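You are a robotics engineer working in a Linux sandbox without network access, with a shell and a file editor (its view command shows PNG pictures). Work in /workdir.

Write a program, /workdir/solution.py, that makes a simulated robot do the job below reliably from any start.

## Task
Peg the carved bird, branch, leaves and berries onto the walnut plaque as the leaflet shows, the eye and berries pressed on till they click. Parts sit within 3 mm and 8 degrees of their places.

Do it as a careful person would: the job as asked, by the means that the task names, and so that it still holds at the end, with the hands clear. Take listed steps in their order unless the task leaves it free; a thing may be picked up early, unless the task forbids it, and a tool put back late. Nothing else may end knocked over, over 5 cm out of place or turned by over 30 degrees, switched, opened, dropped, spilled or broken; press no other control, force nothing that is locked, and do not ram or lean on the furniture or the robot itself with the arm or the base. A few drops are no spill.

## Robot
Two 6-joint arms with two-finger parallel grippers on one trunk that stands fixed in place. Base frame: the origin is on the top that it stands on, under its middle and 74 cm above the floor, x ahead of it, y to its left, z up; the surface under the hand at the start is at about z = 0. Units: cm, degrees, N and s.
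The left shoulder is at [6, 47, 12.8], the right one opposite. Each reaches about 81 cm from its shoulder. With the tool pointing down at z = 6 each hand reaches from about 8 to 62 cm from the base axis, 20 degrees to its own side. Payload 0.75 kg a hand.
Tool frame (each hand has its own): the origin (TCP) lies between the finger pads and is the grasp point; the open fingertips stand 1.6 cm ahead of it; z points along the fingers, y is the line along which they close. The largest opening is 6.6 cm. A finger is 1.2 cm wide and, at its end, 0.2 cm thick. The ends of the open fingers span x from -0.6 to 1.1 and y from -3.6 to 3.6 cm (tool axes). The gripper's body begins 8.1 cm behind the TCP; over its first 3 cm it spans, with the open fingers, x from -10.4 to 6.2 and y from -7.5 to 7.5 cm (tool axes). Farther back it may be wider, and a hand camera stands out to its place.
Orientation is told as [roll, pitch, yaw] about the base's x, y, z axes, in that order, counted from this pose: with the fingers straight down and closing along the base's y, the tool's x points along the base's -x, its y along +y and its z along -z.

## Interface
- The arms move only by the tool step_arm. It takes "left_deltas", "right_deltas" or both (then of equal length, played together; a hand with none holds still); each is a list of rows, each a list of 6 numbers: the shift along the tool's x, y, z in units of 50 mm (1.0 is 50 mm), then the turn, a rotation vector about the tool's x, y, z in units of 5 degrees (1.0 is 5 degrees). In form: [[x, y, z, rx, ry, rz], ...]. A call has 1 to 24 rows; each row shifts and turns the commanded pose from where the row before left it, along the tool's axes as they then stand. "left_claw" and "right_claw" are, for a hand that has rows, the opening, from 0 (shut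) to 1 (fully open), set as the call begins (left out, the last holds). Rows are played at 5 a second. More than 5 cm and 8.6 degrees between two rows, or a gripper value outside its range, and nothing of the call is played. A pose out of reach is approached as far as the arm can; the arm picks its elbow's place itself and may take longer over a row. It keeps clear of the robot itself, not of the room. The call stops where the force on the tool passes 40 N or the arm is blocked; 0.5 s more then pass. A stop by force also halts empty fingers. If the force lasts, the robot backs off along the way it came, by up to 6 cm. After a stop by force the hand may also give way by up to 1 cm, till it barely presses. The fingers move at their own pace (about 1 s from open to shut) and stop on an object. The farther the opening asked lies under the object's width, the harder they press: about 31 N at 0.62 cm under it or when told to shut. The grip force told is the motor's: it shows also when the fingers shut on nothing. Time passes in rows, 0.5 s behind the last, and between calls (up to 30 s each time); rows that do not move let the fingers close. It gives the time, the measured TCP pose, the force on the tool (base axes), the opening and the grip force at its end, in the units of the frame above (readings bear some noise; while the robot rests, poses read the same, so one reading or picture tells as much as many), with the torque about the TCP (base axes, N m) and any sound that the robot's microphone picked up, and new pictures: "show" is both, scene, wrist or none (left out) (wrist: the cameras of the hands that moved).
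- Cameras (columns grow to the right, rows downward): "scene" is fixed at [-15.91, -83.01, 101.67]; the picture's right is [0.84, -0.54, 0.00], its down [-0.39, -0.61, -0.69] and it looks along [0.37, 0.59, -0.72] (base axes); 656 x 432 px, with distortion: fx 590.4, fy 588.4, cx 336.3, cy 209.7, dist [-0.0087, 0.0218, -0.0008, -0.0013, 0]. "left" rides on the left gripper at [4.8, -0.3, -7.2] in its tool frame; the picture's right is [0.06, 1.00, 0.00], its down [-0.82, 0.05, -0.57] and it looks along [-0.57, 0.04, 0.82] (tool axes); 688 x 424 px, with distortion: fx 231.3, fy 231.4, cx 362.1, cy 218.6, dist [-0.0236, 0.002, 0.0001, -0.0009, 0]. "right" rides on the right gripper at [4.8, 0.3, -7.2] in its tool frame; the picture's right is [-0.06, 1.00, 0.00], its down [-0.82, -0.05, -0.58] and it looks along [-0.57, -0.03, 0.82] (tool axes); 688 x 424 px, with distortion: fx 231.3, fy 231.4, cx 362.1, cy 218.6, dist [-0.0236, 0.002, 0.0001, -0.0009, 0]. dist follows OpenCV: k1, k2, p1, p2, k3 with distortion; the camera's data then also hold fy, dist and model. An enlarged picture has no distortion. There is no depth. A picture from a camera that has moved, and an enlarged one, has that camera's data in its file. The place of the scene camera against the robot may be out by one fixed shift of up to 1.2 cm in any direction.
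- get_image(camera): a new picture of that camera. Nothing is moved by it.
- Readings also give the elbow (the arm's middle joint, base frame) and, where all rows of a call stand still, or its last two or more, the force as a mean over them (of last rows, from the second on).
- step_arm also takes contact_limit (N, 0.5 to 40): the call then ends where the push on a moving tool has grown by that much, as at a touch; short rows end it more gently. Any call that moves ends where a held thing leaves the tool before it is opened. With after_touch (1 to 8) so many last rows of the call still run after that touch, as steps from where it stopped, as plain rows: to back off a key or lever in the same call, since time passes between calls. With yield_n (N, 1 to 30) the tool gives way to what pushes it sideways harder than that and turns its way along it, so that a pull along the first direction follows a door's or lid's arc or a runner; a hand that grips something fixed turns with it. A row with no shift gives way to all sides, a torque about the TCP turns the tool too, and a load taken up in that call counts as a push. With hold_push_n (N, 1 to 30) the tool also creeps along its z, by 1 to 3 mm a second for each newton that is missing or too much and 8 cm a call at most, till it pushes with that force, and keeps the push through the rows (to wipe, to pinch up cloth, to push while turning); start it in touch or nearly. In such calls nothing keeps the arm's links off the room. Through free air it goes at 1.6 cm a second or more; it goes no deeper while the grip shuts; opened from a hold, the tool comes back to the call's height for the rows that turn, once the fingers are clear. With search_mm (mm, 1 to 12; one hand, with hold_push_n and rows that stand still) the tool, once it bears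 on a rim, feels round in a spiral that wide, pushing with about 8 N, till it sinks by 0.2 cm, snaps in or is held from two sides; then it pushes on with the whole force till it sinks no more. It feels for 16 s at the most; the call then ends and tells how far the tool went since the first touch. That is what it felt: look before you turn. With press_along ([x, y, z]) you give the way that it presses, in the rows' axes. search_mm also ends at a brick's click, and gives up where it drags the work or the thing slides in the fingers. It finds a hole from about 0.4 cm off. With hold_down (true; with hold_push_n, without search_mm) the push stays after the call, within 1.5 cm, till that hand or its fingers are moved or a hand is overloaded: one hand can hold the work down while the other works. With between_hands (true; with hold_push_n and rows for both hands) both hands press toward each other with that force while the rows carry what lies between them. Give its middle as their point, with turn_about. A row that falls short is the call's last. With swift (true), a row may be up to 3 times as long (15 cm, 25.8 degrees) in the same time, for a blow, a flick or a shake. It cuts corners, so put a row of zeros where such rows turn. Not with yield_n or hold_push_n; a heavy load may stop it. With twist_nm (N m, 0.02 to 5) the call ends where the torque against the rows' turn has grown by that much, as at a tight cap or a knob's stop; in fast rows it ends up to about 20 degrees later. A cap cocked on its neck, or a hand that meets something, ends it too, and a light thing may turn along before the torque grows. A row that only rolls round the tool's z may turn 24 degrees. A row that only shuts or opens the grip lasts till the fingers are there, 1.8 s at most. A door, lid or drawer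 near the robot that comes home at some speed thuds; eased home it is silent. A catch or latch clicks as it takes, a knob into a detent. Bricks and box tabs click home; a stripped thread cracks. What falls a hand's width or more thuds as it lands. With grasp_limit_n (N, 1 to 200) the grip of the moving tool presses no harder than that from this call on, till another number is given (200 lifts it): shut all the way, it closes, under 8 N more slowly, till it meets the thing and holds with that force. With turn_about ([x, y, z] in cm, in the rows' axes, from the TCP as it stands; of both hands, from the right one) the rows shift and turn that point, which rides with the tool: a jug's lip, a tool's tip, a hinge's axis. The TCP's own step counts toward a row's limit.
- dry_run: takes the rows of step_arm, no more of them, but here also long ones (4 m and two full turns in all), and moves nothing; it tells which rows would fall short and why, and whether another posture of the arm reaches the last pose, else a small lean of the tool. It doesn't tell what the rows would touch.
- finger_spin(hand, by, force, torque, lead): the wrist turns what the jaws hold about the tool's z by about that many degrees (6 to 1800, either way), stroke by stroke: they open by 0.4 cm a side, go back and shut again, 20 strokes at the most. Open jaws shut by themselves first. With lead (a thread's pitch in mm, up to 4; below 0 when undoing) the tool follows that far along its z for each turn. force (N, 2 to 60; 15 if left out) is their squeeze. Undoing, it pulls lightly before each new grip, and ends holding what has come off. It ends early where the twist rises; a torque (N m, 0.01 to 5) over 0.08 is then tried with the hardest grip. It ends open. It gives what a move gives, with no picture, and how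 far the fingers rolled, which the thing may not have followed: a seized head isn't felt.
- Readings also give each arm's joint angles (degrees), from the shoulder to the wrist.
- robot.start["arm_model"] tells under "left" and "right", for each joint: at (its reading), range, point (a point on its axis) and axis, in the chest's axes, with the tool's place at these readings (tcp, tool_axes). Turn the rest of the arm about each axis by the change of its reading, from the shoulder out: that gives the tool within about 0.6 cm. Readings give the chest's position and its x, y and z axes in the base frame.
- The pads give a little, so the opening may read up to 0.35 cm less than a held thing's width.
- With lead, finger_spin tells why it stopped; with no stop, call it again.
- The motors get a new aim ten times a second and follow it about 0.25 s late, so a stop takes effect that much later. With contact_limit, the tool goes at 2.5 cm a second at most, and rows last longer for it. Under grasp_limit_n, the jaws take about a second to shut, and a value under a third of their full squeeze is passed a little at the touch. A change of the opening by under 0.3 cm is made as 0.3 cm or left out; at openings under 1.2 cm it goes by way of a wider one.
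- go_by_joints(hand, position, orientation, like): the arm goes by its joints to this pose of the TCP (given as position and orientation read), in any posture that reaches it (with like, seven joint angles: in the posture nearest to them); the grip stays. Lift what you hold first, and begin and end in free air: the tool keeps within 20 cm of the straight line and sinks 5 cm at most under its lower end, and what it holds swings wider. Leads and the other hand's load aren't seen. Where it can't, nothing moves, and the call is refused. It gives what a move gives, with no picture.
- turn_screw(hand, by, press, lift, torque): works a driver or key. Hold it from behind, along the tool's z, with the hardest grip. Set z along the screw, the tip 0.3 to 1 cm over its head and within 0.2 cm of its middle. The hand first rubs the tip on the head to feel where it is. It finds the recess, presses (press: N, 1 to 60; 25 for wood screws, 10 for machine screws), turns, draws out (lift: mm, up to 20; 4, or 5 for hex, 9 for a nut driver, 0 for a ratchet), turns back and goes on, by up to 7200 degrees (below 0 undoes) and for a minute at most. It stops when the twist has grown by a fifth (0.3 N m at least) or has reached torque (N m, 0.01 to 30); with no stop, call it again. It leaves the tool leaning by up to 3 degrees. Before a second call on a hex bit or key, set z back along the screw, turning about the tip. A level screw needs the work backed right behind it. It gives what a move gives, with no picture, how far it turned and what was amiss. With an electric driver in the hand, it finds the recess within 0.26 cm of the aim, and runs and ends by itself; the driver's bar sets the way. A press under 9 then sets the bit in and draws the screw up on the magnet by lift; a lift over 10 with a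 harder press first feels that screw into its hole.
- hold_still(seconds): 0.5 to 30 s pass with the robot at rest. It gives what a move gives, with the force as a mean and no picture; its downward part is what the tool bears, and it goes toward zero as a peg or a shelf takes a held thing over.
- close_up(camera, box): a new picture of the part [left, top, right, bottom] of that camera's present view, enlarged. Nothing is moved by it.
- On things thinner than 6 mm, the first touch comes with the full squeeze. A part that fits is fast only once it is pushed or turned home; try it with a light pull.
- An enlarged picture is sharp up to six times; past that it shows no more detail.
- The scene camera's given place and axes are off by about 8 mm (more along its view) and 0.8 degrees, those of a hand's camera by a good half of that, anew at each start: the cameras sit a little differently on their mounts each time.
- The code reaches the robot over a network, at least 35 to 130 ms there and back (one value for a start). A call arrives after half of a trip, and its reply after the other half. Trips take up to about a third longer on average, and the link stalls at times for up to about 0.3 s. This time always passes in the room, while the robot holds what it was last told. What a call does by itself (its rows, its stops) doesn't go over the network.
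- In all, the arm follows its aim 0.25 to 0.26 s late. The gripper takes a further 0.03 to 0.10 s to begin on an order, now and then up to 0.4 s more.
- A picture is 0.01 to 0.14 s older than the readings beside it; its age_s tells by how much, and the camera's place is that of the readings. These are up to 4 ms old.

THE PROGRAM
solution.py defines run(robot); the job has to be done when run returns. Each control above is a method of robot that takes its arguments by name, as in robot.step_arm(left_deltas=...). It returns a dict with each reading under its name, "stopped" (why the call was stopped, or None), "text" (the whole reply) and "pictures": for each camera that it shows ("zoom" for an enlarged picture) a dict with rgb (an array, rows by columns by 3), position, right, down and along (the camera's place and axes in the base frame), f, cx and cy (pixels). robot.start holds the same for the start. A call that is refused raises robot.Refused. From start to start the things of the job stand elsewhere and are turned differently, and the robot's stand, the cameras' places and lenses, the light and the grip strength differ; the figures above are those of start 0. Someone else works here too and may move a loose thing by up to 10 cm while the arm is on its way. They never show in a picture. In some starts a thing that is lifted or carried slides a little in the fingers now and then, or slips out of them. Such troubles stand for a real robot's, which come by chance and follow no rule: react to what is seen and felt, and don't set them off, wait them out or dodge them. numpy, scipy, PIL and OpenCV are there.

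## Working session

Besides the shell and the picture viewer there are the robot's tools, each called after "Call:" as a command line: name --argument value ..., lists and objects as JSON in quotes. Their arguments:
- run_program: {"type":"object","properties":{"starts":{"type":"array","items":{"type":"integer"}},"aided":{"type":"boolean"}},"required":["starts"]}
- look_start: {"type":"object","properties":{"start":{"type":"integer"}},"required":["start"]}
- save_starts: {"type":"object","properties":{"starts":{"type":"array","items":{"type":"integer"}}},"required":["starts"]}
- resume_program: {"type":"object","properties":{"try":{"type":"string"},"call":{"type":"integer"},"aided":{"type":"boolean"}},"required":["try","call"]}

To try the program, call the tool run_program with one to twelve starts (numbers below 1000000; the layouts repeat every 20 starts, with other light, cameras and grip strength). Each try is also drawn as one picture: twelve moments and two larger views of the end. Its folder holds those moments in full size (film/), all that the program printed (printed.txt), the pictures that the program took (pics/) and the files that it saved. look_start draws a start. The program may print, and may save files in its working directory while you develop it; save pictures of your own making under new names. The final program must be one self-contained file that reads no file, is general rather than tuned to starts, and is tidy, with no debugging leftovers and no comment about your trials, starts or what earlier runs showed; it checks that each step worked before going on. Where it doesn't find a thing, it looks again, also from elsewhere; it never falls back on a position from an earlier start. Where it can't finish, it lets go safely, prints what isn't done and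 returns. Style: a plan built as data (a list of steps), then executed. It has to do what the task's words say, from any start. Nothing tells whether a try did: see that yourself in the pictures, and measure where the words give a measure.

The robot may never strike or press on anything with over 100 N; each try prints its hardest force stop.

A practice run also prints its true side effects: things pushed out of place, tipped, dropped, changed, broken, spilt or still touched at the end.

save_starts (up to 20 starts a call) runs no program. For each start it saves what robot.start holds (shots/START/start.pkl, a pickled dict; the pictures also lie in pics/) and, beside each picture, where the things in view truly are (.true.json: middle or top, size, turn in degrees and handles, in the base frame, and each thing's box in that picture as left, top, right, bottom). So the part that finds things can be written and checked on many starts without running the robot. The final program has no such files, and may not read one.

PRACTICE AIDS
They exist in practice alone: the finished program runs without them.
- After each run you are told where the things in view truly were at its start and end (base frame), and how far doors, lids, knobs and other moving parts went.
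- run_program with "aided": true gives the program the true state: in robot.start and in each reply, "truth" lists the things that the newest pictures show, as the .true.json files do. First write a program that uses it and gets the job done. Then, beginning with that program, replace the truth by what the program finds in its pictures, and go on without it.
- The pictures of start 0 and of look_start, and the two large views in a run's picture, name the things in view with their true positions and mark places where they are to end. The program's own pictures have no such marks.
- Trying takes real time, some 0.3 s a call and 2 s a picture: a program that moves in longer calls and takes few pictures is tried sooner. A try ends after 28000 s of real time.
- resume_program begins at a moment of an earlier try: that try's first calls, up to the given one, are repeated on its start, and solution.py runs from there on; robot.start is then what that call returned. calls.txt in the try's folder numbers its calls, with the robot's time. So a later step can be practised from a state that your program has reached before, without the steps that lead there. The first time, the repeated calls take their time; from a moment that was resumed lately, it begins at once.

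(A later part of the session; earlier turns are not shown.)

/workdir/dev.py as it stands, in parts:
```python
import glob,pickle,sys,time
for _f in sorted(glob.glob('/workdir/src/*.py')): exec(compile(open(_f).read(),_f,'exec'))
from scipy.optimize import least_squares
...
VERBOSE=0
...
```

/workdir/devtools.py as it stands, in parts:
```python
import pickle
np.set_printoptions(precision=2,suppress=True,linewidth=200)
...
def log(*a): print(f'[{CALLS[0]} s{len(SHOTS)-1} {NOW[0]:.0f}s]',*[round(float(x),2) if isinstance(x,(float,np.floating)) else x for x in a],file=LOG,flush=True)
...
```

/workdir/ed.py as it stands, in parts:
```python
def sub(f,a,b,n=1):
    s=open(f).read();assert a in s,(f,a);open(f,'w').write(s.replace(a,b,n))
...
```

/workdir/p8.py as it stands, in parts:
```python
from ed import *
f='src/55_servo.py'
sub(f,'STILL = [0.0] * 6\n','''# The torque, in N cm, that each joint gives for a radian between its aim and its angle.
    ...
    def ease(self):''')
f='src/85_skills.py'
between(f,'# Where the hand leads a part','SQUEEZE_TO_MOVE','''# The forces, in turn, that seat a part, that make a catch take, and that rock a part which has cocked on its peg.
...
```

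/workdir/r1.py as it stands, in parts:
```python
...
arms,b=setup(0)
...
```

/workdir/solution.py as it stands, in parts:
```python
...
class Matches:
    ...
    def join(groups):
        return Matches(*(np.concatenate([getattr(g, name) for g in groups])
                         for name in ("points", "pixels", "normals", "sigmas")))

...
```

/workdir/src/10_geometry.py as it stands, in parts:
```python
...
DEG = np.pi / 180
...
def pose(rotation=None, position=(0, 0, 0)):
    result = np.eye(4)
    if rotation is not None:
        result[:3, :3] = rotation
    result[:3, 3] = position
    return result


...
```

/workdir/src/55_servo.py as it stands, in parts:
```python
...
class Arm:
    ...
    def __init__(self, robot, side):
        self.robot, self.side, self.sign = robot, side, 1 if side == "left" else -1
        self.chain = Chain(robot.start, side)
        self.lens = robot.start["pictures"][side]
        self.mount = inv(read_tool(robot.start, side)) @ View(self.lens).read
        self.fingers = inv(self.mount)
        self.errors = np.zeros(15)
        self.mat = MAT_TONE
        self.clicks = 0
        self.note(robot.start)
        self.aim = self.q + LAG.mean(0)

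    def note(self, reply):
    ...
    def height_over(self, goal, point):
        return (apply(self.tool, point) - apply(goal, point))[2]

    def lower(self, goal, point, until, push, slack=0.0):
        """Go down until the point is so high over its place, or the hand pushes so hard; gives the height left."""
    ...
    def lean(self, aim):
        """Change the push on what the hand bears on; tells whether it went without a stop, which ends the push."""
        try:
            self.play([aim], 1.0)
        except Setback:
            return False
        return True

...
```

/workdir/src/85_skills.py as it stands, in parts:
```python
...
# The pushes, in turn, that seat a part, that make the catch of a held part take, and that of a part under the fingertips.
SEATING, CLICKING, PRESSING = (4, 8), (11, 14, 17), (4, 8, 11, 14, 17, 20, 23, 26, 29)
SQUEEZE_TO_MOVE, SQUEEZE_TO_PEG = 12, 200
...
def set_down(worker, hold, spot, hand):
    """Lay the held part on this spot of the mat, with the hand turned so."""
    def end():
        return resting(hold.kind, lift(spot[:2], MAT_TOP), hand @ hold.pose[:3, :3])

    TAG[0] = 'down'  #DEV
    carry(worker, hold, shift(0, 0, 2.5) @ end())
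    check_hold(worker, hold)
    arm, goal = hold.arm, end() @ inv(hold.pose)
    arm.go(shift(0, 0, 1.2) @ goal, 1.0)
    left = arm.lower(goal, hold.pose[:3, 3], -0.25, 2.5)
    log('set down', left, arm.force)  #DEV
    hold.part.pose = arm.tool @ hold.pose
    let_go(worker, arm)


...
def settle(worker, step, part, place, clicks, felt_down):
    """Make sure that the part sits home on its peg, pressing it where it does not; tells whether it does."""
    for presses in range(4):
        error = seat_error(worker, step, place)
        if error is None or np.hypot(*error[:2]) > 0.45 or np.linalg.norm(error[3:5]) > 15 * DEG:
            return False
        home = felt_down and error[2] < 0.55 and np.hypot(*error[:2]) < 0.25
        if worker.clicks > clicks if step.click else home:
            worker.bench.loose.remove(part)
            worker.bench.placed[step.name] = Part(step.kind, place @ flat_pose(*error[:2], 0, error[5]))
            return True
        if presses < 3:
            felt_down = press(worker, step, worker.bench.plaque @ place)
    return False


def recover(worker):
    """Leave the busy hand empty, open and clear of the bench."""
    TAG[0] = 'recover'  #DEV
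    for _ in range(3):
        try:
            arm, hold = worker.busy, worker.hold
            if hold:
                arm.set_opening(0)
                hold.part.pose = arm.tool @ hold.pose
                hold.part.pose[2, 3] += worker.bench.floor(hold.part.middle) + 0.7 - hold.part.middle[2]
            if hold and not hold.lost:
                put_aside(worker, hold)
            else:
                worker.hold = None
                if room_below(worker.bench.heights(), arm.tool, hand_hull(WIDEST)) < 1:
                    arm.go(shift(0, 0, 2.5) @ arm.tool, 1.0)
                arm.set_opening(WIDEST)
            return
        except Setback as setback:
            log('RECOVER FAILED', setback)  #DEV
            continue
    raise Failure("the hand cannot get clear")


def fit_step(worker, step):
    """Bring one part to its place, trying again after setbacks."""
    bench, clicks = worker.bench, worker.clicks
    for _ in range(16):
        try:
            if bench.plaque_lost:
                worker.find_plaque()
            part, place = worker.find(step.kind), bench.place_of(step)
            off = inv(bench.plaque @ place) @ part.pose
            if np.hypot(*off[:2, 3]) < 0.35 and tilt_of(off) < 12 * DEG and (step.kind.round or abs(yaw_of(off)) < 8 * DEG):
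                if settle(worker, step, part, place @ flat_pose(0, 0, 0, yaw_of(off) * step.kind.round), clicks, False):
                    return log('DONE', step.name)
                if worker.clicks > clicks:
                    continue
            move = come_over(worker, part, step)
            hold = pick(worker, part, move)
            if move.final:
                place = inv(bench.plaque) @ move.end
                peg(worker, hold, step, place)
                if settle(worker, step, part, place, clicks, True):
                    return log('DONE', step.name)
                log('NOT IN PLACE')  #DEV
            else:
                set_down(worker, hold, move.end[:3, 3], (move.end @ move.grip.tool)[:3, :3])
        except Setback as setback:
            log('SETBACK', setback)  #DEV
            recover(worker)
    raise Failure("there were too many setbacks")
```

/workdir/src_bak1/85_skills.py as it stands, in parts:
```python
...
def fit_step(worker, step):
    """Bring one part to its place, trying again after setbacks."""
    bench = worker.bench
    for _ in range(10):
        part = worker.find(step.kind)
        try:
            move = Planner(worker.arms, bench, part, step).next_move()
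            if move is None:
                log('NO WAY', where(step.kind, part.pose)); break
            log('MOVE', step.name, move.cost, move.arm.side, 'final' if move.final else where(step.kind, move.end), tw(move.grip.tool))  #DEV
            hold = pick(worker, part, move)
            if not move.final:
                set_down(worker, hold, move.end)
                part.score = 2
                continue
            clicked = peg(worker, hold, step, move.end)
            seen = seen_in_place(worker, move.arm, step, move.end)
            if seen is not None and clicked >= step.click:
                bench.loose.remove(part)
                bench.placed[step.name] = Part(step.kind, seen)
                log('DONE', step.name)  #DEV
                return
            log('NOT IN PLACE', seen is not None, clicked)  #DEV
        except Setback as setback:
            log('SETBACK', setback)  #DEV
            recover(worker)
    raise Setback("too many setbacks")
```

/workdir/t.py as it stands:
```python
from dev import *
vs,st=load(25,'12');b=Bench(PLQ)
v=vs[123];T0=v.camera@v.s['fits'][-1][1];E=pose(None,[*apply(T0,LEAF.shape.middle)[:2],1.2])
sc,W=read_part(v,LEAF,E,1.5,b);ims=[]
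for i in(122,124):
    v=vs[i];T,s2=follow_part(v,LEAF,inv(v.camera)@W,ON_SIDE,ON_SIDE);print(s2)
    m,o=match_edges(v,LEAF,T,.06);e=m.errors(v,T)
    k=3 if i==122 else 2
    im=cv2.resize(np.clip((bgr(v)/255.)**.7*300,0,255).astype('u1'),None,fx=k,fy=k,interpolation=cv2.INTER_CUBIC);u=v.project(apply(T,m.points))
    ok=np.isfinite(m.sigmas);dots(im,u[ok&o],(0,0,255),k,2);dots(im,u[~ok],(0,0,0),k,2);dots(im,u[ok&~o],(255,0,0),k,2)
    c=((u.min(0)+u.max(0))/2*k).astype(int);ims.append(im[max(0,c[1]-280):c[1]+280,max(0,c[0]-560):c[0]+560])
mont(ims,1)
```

View /workdir/pics/m.png

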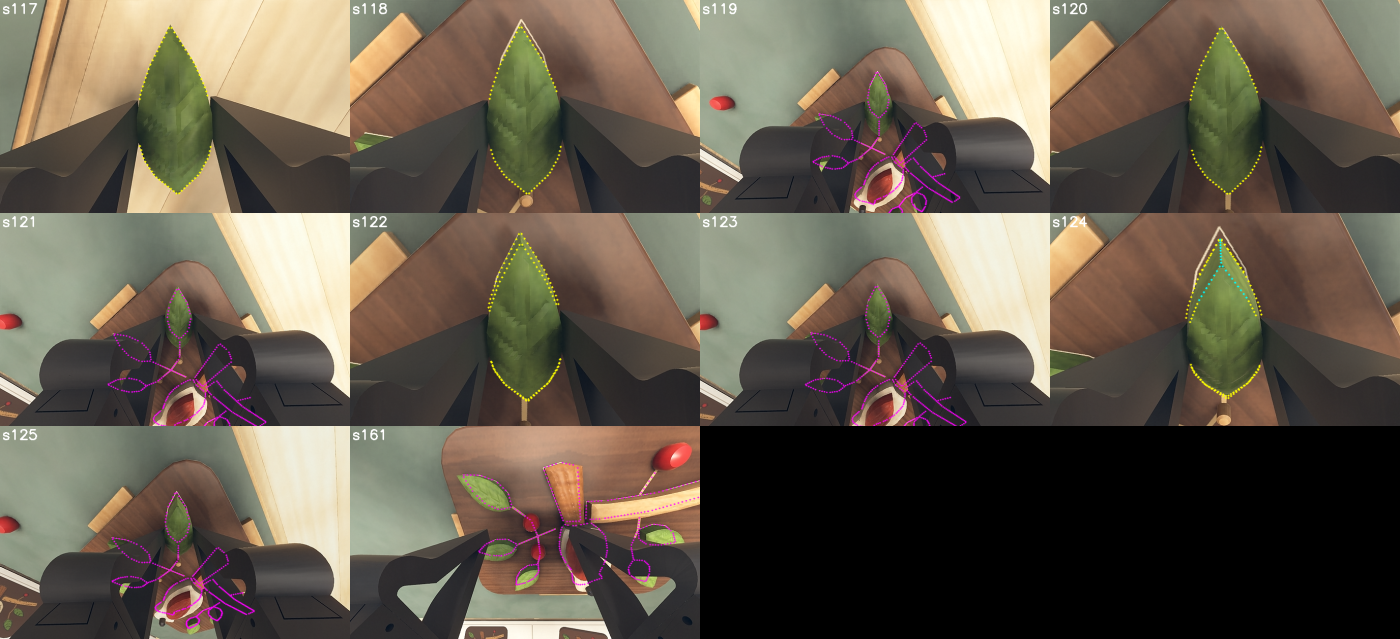

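```bash
cd /workdir && cat src/10_geometry.py src/20_plaque_data.py src/30_view.py src/40_shape.py; python -m pyflakes --version; python -m pycodestyle --version; python -m black --version
```

```text
"""Peg the carved bird, branch, leaves and berries onto the walnut plaque.

Lengths are in cm.  A pose is a 4 x 4 matrix; a twist is a shift followed by a rotation vector.
"""
from dataclasses import dataclass, field
from functools import lru_cache
from itertools import islice, product

import cv2
import numpy as np
from scipy.ndimage import gaussian_filter1d
from scipy.optimize import least_squares
from scipy.spatial.transform import Rotation

DEG = np.pi / 180
UP = np.array([0.0, 0.0, 1.0])


class Setback(Exception):
    """A step did not work this time."""


class Failure(Exception):
    """The job cannot be finished."""


# ------------------------------------------------------------------------------------ geometry

def turn(vector):
    return cv2.Rodrigues(np.asarray(vector, float))[0]


def turn_vector(rotation):
    return Rotation.from_matrix(rotation).as_rotvec()


def pose(rotation=None, position=(0, 0, 0)):
    result = np.eye(4)
    if rotation is not None:
        result[:3, :3] = rotation
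    result[:3, 3] = position
    return result


def flat_pose(x, y, z, yaw):
    return pose(turn([0, 0, yaw]), (x, y, z))


def shift(x, y, z):
    return pose(None, (x, y, z))


def inv(T):
    return pose(T[:3, :3].T, -T[:3, :3].T @ T[:3, 3])


def twist(T):
    return np.r_[T[:3, 3], turn_vector(T[:3, :3])]


def from_twist(x):
    return pose(turn(x[3:]), x[:3])


def apply(T, points):
    return np.asarray(points, float) @ T[:3, :3].T + T[:3, 3]


def unit(v):
    v = np.asarray(v, float)
    return v / (np.linalg.norm(v, axis=-1, keepdims=True) + 1e-12)


def yaw_of(T):
    return np.arctan2(T[1, 0] - T[0, 1], T[0, 0] + T[1, 1])


def tilt_of(T):
    return np.arccos(np.clip(T[2, 2], -1, 1))


def wrap(angle):
    return (angle + np.pi) % (2 * np.pi) - np.pi


def lift(xy, z):
    """Plane points as points in space at height z."""
    xy = np.asarray(xy, float)
    return np.concatenate([xy, np.broadcast_to(z, xy.shape[:-1])[..., None]], -1)


def hand_pose(position, yaw=0.0, pitch=0.0):
    """A tool pose with the fingers down; a positive pitch swings the camera side up."""
    return pose(turn([0, 0, yaw]) @ turn([0, pitch, 0]) @ np.diag([-1.0, 1, -1]), position)


# ----------------------------------------------------------------------------------- the plaque
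# Plaque frame: origin in the middle of its face, x to the right and y upward as in the leaflet.

PLAQUE_TOP = 3.0
LEAF_INLAY = np.array([(2.455, 0), (1.15, -0.81), (-0.245, -1.157), (-1.55, -0.905), (-2.455, 0),
                       (-1.55, 0.905), (-0.245, 1.157), (1.15, 0.81)])
LEAF_PLACES = [(-8.475, 5.085, 130), (-8.092, 0.048, 160), (6.236, 5.46, 49.8), (9.461, 1.021, 10),
               (9.232, -5.032, -35.1)]
INLAYS = {
    "branch": [(-11.272, -4.169), (-6.022, -2.67), (-1.626, -2.078), (-0.133, -2.08), (0.166, -3.801),
               (-1.633, -3.798), (-5.865, -4.296), (-10.87, -5.584)],
    "tail": [(0.369, -1.931), (2.076, -1.934), (4.277, -6.612), (2.874, -6.911), (1.481, -6.61)],
    "body": [(-4.113, 6.145), (-2.955, 6.691), (-2.105, 7.334), (-1.204, 7.445), (-0.548, 7.178),
             (-0.161, 6.573), (0.2, 4.937), (0.262, 4.656), (1.125, 3.473), (1.828, 2.302), (2.2, 1.124), (2.297, 0.003),
             (2.228, -1.198), (2.008, -1.662), (1.185, -1.446), (0.393, -1.517), (-0.674, -1.713),
             (-1.596, -1.111), (-2.551, -0.224), (-2.963, 0.642), (-3.348, 1.614), (-3.581, 3.026),
             (-3.546, 4.22), (-3.376, 5.304)],
    **{f"leaf {i + 1}": apply(flat_pose(x, y, 0, yaw * DEG), lift(LEAF_INLAY, 0))[:, :2]
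       for i, (x, y, yaw) in enumerate(LEAF_PLACES)},
}
TWIGS = [[(-6.902, 3.175), (-5.828, 1.218), (-5.748, -0.746), (-5.238, -2.363)],
         [(-4.45, -4.217), (-5.043, -6.179)],
         [(4.701, 3.595), (4.397, 2.004), (4.701, -0.41), (5.399, -2.201), (7.235, -3.633)],
         [(2.779, -1.205), (7.022, 0.607)]]


# -------------------------------------------------------------------------------------- pictures

# A tone is (log red/green, log green/blue, log green): shade changes only the last of the three.
MAT_TONE = np.array([-0.08, 0.11, 4.9])


class View:
    """An undistorted picture with the camera's pose as the robot reads it."""

    def __init__(self, picture):
        self.rgb = picture["rgb"].astype(np.float32)
        red, green, blue = np.moveaxis(np.log(self.rgb + 8), -1, 0)
        self.tones = np.dstack([red - green, green - blue, green])
        self.mat = MAT_TONE
        self.f = picture["f"]
        self.centre = np.array([picture["cx"], picture["cy"]])
        axes = np.array([picture["right"], picture["down"], picture["along"]]).T
        self.read = pose(Rotation.from_matrix(axes).as_matrix(), picture["position"])
        self.camera = self.read
        self.hidden = np.zeros(self.rgb.shape[:2], np.uint8)

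    def project(self, points):
        """Pixels of points that are given in the camera's frame."""
        return points[..., :2] / np.maximum(points[..., 2:], 0.5) * self.f + self.centre

    def ground(self, pixels, z):
        """Where the rays through these pixels meet the level z."""
        rays = lift((np.asarray(pixels) - self.centre) / self.f, 1.0) @ self.camera[:3, :3].T
        return self.camera[:3, 3] + rays * (z - self.camera[2, 3]) / np.minimum(rays[..., 2:], -1e-3)

    def toward(self, point, z):
        """Where the ray through this point meets the level z."""
        eye = self.camera[:3, 3]
        return point + (eye - point) * (z - point[2]) / (eye[2] - point[2])

    def shows(self, pixels, mask=None, margin=3):
        height, width = self.hidden.shape
        inside = ((pixels > margin) & (pixels < [width - 1 - margin, height - 1 - margin])).all(-1)
        column, row = np.moveaxis(np.where(inside[..., None], pixels + 0.5, 0).astype(int), -1, 0)
        return inside & ((self.hidden if mask is None else mask)[row, column] == 0)


def sample(image, pixels):
    if not pixels.size:
        return np.zeros(pixels.shape[:-1] + image.shape[2:], np.float32)
    pixels = pixels.astype(np.float32)
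    return cv2.remap(image, pixels[..., 0], pixels[..., 1], cv2.INTER_CUBIC, borderMode=cv2.BORDER_REPLICATE)


def grown(mask, pixels):
    return cv2.dilate(mask, np.ones((2 * pixels + 1,) * 2, np.uint8))


def peak(profiles, score):
    """The best-scoring local maximum of each profile: its place in samples and its score."""
    inner = profiles[:, 1:-1]
    score = np.where((inner >= profiles[:, :-2]) & (inner >= profiles[:, 2:]), score[:, 1:-1], -1)
    rows, best = np.arange(len(profiles)), score.argmax(1) + 1
    before, at, after = (profiles[rows, best + k] for k in (-1, 0, 1))
    return best + np.clip(0.5 * (before - after) / (before - 2 * at + after - 1e-9), -0.5, 0.5), score.max(1)


def image_normals(view, T, points, tangents):
    pixels = view.project(apply(T, points))
    along = unit(view.project(apply(T, points + 0.01 * tangents)) - pixels)
    return pixels, along[:, ::-1] * [1, -1]


@dataclass
class Matches:
    """Model points, and for each the line in the picture on which it was found."""
    points: np.ndarray
    pixels: np.ndarray
    normals: np.ndarray
    sigmas: np.ndarray

    @staticmethod
    def join(groups):
        return Matches(*(np.concatenate([getattr(g, name) for g in groups])
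                         for name in ("points", "pixels", "normals", "sigmas")))

    def errors(self, view, T):
        return ((self.pixels - view.project(apply(T, self.points))) * self.normals).sum(1)


def solve_pose(view, T, matches, prior, prior_weight, scale):
    """Robust least squares for a model's pose in the camera's frame; gives it with its information."""
    for _ in range(4):
        X = apply(T, matches.points)
        slope = np.c_[matches.normals, -(matches.normals * X[:, :2]).sum(1) / X[:, 2]] * view.f / X[:, 2:]
        slope = slope @ T[:3, :3]
        J = np.c_[slope, np.cross(matches.points, slope)]
        errors = matches.errors(view, T)
        weights = 1 / (matches.sigmas ** 2 * (1 + (errors / scale) ** 2) ** 2 * max(scale, 1) ** 2)
        information = J.T @ (J * weights[:, None])
        pull = J.T @ (weights * errors) + prior_weight @ twist(inv(T) @ prior)
        T = T @ from_twist(np.linalg.solve(information + prior_weight, pull))
    return T, information


def pose_weight(position, tilt, yaw=None):
    """Information matrix of a pose that is known to within these amounts."""
    return np.diag(1 / np.r_[np.broadcast_to(position, 3), tilt, tilt, yaw or tilt] ** 2)


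# ------------------------------------------------------------------------------ seeing the plaque

def plaque_lines(covered=()):
    """Start, end and width of each inlaid line that no part lies on."""
    lines = [(a, b, 0.2) for twig in TWIGS for a, b in zip(twig, twig[1:])]
    for name, outline in INLAYS.items():
        if name not in covered:
            lines += [(a, b, 0.07) for a, b in zip(outline, np.roll(outline, -1, 0))]
    return [(np.array(a), np.array(b), width) for a, b, width in lines]


def line_samples(lines, step=0.2):
    rows = []
    for a, b, width in lines:
        length = np.linalg.norm(b - a)
        rows += [(*(a + (b - a) * t / length), 0, *unit(b - a), 0, width) for t in np.arange(0.15, length - 0.15, step)]
    rows = np.array(rows)
    return rows[:, :3], rows[:, 3:6], rows[:, 6]


def match_lines(view, T, samples, reach, mask=None):
    """Look for the bright inlay within reach of each sample; also tells how many samples were in view."""
    points, tangents, widths = samples
    seen = view.shows(view.project(apply(T, points)), mask, 6) & (apply(T, points)[:, 2] > 1)
    points, tangents, widths = points[seen], tangents[seen], widths[seen]
    if not len(points):
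        return Matches(points, np.zeros((0, 2)), np.zeros((0, 2)), widths), 0
    across = np.cross(UP, tangents)
    offsets = np.arange(-reach - 0.26, reach + 0.27, 0.02)
    strip = points[:, None] + across[:, None] * offsets[:, None]
    light = sum(sample(view.rgb[..., 1], view.project(apply(T, strip + k * tangents[:, None])))
                for k in (-0.06, 0, 0.06))
    light = np.log(np.maximum(light, 0) + 20)
    narrow, broad = (gaussian_filter1d(light, sigma, axis=1) for sigma in (1.5, 3))
    middle = np.where(widths[:, None] < 0.1, narrow, broad)[:, 12:-12]
    place, contrast = peak(middle, middle - np.maximum(narrow[:, :-24], narrow[:, 24:]))
    found = points + across * (offsets[12] + 0.02 * place)[:, None]
    pixels, normals = image_normals(view, T, found, tangents)
    good = contrast > 0.2
    return Matches(points[good], pixels[good], normals[good], np.full(good.sum(), 0.7)), len(points)


def search_plaque(view, around, span, yaws):
    """Template search for the inlay pattern in the levelled picture; gives a score and the plaque's pose."""
    scale = 8
    steps = np.arange(-span * scale, span * scale) / scale
    grid = lift(np.stack(np.meshgrid(steps + around[0], steps + around[1]), -1), PLAQUE_TOP)
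    X = apply(inv(view.camera), grid)
    pixels = view.project(X)
    light = np.log(view.rgb[..., 1] + 10)
    ridges = np.minimum(cv2.morphologyEx(light, cv2.MORPH_TOPHAT, np.ones((9, 9))), 0.4)
    ridges = sample(cv2.GaussianBlur(ridges, (0, 0), 1), pixels) * (view.shows(pixels) & (X[..., 2] > 1))
    ridges = cv2.GaussianBlur(ridges.astype(np.float32), (0, 0), 1.2)
    ridges -= cv2.GaussianBlur(ridges, (0, 0), 4)
    half, best = 13 * scale, (-np.inf,)
    for yaw in yaws:
        for size in (0.94, 1.0, 1.06):
            template = np.zeros((2 * half + 1,) * 2, np.float32)
            for a, b, _ in plaque_lines():
                ends = apply(flat_pose(0, 0, 0, yaw), lift([a, b], 0))[:, :2] * size * scale + half
                cv2.line(template, *map(tuple, np.rint(ends * 16).astype(int)), 1, 1, cv2.LINE_8, 4)
            template = cv2.GaussianBlur(template, (0, 0), 1)
            _, score, _, corner = cv2.minMaxLoc(cv2.matchTemplate(ridges, template / template.sum(), cv2.TM_CCORR))
            best = max(best, (score, yaw, size, corner))
    score, yaw, size, corner = best
    centre = lift((np.array(corner) + half) / scale - span + around[:2], PLAQUE_TOP)
    eye = view.camera[:3, 3]
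    return score, flat_pose(*(eye + (centre - eye) / size), yaw)


def fit_plaque(view, T, weight, reaches=(0.6, 0.5, 0.35, 0.2, 0.12, 0.1)):
    """Refine the bare plaque's pose in the camera's frame; gives it, its information and the share of lines found."""
    samples, prior = line_samples(plaque_lines()), T
    for reach in reaches:
        matches, count = match_lines(view, T, samples, reach)
        T, information = solve_pose(view, T, matches, prior, weight, max(1, 0.5 * reach * view.f / T[2, 3]))
    return T, information, (abs(matches.errors(view, T)) < 1).sum() / max(count, 100)


# ------------------------------------------------------------------------------- seeing the parts

GRAZING = 0.22


class Shape:
    """A solid made of stacked rings (counter-clockwise, lowest first), with samples along its edges."""

    def __init__(self, rings, rounded=False):
        self.rings = rings
        self.corners = rings.reshape(-1, 3)
        self.middle = (self.corners.min(0) + self.corners.max(0)) / 2
        self.size = np.ptp(self.corners, axis=0)
        index = np.arange(len(self.corners)).reshape(rings.shape[:2])
        beside = np.roll(index, -1, 1)
        self.quads = np.stack([index[:-1], beside[:-1], beside[1:], index[1:]], -1).reshape(-1, 4)
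        a, b, c, d = self.corners[self.quads.T]
        walls = unit(np.cross(c - a, d - b)).reshape(len(rings) - 1, -1, 3)
        level = np.broadcast_to(UP, walls[:1].shape)
        faces = np.concatenate([-level, walls, level])
        starts, ends = np.r_[index, index[:-1]].ravel(), np.r_[beside, index[1:]].ravel()
        pairs = np.stack([np.r_[faces[:-1], np.roll(walls, 1, 1)], np.r_[faces[1:], walls]], 2).reshape(-1, 2, 3)
        spans = self.corners[ends] - self.corners[starts]
        step = np.clip(self.size.max() / 40, 0.07, 0.16)
        counts = np.maximum(np.rint(np.linalg.norm(spans, axis=1) / step).astype(int), 1)
        edge = np.repeat(np.arange(len(counts)), counts)
        along = np.concatenate([(np.arange(count) + 0.5) / count for count in counts])
        self.points = self.corners[starts][edge] + spans[edge] * along[:, None]
        self.tangents, self.faces = unit(spans)[edge], pairs[edge]
        self.sharp = (self.faces[:, 0] * self.faces[:, 1]).sum(1) < 0.8
        self.glossy = rounded & (self.faces[..., 2] < 0.01)
        self.carved_above = rings[1, 0, 2] + 0.01 if rounded else np.inf
        if rounded:
            self.sharp &= np.maximum(starts, ends)[edge] < index[2, 0]

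    def draw(self, size, pixels):
        """The solid's silhouette, given the pixels of its corners."""
        pixels = np.rint(np.clip(pixels, -9000, 9000) * 16).astype(np.int32)
        mask = np.zeros(size, np.uint8)
        for quad in pixels[self.quads]:
            cv2.fillConvexPoly(mask, quad, 1, shift=4)
        for cap in pixels.reshape(len(self.rings), -1, 2)[[0, -1]]:
            cv2.fillPoly(mask, [cap], 1, shift=4)
        return mask

    def mask(self, view, T):
        return self.draw(view.hidden.shape, view.project(apply(T, self.corners)))

    def edges(self, view, T):
        """The samples on the outline and on creases in view: index, pixel, outward normal, is on the outline.

        A wall that is seen at a grazing angle mirrors its surroundings, so its crease counts as the outline.
        """
        front = (self.faces * unit(inv(T)[:3, 3] - self.points)[:, None]).sum(2)
        shown = (front > GRAZING * self.glossy).sum(1)
        outermost = front.prod(1) < 0
        chosen = np.flatnonzero((outermost & (shown == 1)) | (self.sharp & (shown > 0) & (
            np.where(self.glossy, 1, front).min(1) > 0.15)))
        points, outline = self.points[chosen], shown[chosen] == 1
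        pixels, normals = image_normals(view, T, points, self.tangents[chosen])
        outward = view.project(apply(T, points + 0.01 * self.faces[chosen].sum(1))) - pixels
        normals *= np.sign((outward * normals).sum(1))[:, None]
        seen = view.shows(pixels) & (~outermost[chosen] | view.shows(pixels + 2 * normals, self.mask(view, T), 0))
        return chosen[seen], pixels[seen], normals[seen], outline[seen]


def carving(polygon, wall, margin, top=((1, 0.25),)):
    """A flat part with upright walls; its outline cuts the polygon's blunt corners and stands out by a margin.

    Each ring of its rounded top is given by its size, as a share of the first, and its height over the wall.
    """
    polygon = np.array(polygon, float)[::-1]
    outline = []
    for before, corner, after in zip(np.roll(polygon, 1, 0), polygon, np.roll(polygon, -1, 0)):
        blunt = unit(corner - before) @ unit(after - corner) > 0.45
        outline += [corner + (before - corner) / 4, corner + (after - corner) / 4] if blunt else [corner]
    inward = unit(np.roll(outline, -1, 0) - outline)[:, ::-1] * [-1, 1]
    before = np.roll(inward, 1, 0)
    mitres = (inward + before) / (1 + (inward * before).sum(1, keepdims=True))
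    outline, inset = outline - margin * mitres, outline + 0.25 * mitres
    rings = [lift(share * inset + (1 - share) * inset.mean(0), wall + rise) for share, rise in top]
    return Shape(np.array([lift(outline, 0), lift(outline, wall), *rings]), True)


def bead(profile):
    """A turned part, from its radius at each height."""
    angles = np.arange(28) * 2 * np.pi / 28
    return Shape(np.array([lift(radius * np.c_[np.cos(angles), np.sin(angles)], z) for radius, z in profile]))
python3.13: No module named pyflakes
python3.13: No module named pycodestyle
python3.13: No module named black
```

```bash
cd /workdir && cp -r src src_bak4 && python - <<'EOF'
from ed import *
f='src/85_skills.py'
sub(f,'(4, 8), (11, 14, 17), (4','(4, 8), (11, 14), (4')
sub(f,'''                    return log('DONE', step.name)
                if worker.clicks > clicks:''','''                    return
                if worker.clicks > clicks:''')
sub(f,'''                    return log('DONE', step.name)
''','''                    return
''')
sub(f,'''            worker.bench.loose.remove(part)
''','''            log('DONE', step.name)  #DEV
            worker.bench.loose.remove(part)
''')
sub(f,'''        except Setback as setback:
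            log('RECOVER FAILED', setback)  #DEV
''','''        except Setback:
            log('RECOVER FAILED', sys.exc_info()[1])  #DEV
''')
sub(f,'''        except Setback as setback:
            log('SETBACK', setback)  #DEV
''','''        except Setback:
            log('SETBACK', sys.exc_info()[1])  #DEV
''')
sub(f,'''    left = arm.lower(goal, hold.pose[:3, 3], -0.25, 2.5)
    log('set down', left, arm.force)  #DEV
''','''    arm.lower(goal, hold.pose[:3, 3], -0.25, 2.5)
    log('set down', arm.height_over(goal, hold.pose[:3, 3]), arm.force)  #DEV
''')
sub('src/90_run.py','''        except Setback as setback:
            log('SETBACK', setback)  #DEV
''','''        except Setback:
            log('SETBACK', sys.exc_info()[1])  #DEV
''')
sub('src/55_servo.py','''                self.aim = self.q
''','''                log('STOP', [l for l in reply['text'].splitlines() if 'reach' in l], np.round(self.q / DEG), np.round(np.array(aims) / DEG).tolist())  #DEV
                self.aim = self.q
''')
sub('src/10_geometry.py','from dataclasses import dataclass, field','from dataclasses import dataclass')
sub('devtools.py','import pickle','import pickle,sys')
EOF
cat > tidy.py <<'EOF'
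"""Builds the final solution.py from src, without the development lines, and checks it."""
import ast,glob,re,builtins,sys
text=''.join(open(f).read() for f in sorted(glob.glob('/workdir/src/*.py')))
lines=[l for l in text.split('\n') if not l.rstrip().endswith('#DEV')]
text=re.sub(r'\n{4,}','\n\n\n','\n'.join(lines)).rstrip()+'\n'
tree=ast.parse(text)
for i,l in enumerate(text.split('\n'),1):
    if len(l)>120: print('long',i,len(l),l.strip()[:60])
    if re.search(r'\b(log|mark|keep|odd|trace|where|tw)\(|TAG|VERBOSE|DEV|sys\.',re.sub(r'np\.\w+\(','',l)): print('leftover',i,l)
loads={n.id for n in ast.walk(tree) if isinstance(n,ast.Name) and isinstance(n.ctx,ast.Load)}
attrs={n.attr for n in ast.walk(tree) if isinstance(n,ast.Attribute) and isinstance(n.ctx,ast.Load)}
stores={n.id for n in ast.walk(tree) if isinstance(n,ast.Name) and isinstance(n.ctx,ast.Store)}
defs={n.name for n in ast.walk(tree) if isinstance(n,(ast.FunctionDef,ast.ClassDef))}
args={n.arg for n in ast.walk(tree) if isinstance(n,ast.arg)}|{n.name for n in ast.walk(tree) if isinstance(n,ast.ExceptHandler) and n.name}
imps={(a.asname or a.name) for n in ast.walk(tree) if isinstance(n,(ast.Import,ast.ImportFrom)) for a in n.names}
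print('undefined',loads-stores-defs-args-imps-set(dir(builtins)))
print('unused',(stores|defs|imps)-loads-attrs-{'_','run','__init__'})
print('unused attrs',{n.attr for n in ast.walk(tree) if isinstance(n,ast.Attribute) and isinstance(n.ctx,ast.Store)}-attrs)
for fn in ast.walk(tree):
    if isinstance(fn,ast.FunctionDef):
        L={n.id for n in ast.walk(fn) if isinstance(n,ast.Name) and isinstance(n.ctx,ast.Load)}
        S={n.id for n in ast.walk(fn) if isinstance(n,ast.Name) and isinstance(n.ctx,ast.Store)}|{a.arg for a in fn.args.args}
        if S-L-{'_','self'}: print('unused in',fn.name,S-L-{'_','self'})
open(sys.argv[1] if len(sys.argv)>1 else '/workdir/solution.py','w').write(text);print(text.count('\n'),'lines')
EOF
python tidy.py /tmp/t.py
```

```text
long 110 121 (-0.161, 6.573), (0.2, 4.937), (0.262, 4.656), (1.125, 3.473
long 465 122 BRANCH = Kind("branch", carving(own(BRANCH_PLACE, INLAYS["br
long 620 133 return T, fits[outline].sum() / max(outline.sum(), 25) * min
long 642 125 fits += [fitted(T @ shift(x, y, 0), steady, FAR_REACHES, 0.1
long 653 127 return about(apply(T, kind.shape.middle), np.cross(up, UP)) 
long 734 121 self.tool = pose(Rotation.from_matrix(np.transpose(model["to
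long 1111 126 return np.hypot(*(self.middle - other.middle)[:2]) < 0.35 * 
long 1150 124 return [footprint(part.kind, self.plaque @ part.pose, 0.2) f
long 1186 126 yellow = cv2.morphologyEx(cv2.morphologyEx(yellow, cv2.MORPH
long 1201 124 things += [footprint(part.kind, part.pose, 0.35) for part in
long 1275 124 T = inv(lying) @ hand_pose([offset * np.cos(yaw), middle[1] 
long 1276 125 cost = (lean / (22 * DEG)) ** 2 + abs(cant) / (3 * DEG) + 6 
long 1313 121 """The best grip on the ends of a part that lies so, for eac
long 1319 128 for grip in end_grips_at(kind, pose(turn([0, 0, skew * DEG])
long 1394 121 """The least cost of this grip on the part at this pose, and
long 1472 124 rolls = [(side, short * np.sign(side), pitch) for side, shor
long 1567 128 if part.score > 0.2 and not any(other.overlaps(part) and (ot
long 1605 127 arm = next((arm for arm in self.arms_for(part.middle) if sel
long 1663 129 _, rough = search_plaque(view, bench.plaque[:2, 3], 26, yaw_
long 1679 122 PEG_TRIALS = [(0, 0, 0), (0, 0, 0), (0.11, 0, 2), (-0.11, 0,
long 1680 122 # The pushes, in turn, that seat a part, that make the catch
long 1712 124 T, score, view = worker.track(arm, kind, arm.tool @ hold.pos
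long 1717 129 seen, better = max((fit_part(view, kind, arm.fingers @ slide
long 1809 126 if planner.is_free(end) and strain(arm, shift(0, 0, 0.6) @ e
long 1820 126 if not is_slight(hold.grip.tool @ hold.pose) and strain(hold
long 1856 126 tools = [hand_pose(top, yaw * DEG, lean * DEG) @ shift(*-FIN
long 1857 132 cost, _, arm, goal = min((strain(arm, shift(0, 0, 0.6) @ too
long 1941 124 if np.hypot(*off[:2, 3]) < 0.35 and tilt_of(off) < 12 * DEG 
undefined set()
unused {'KINDS'}
unused attrs {'view'}
2015 lines
```

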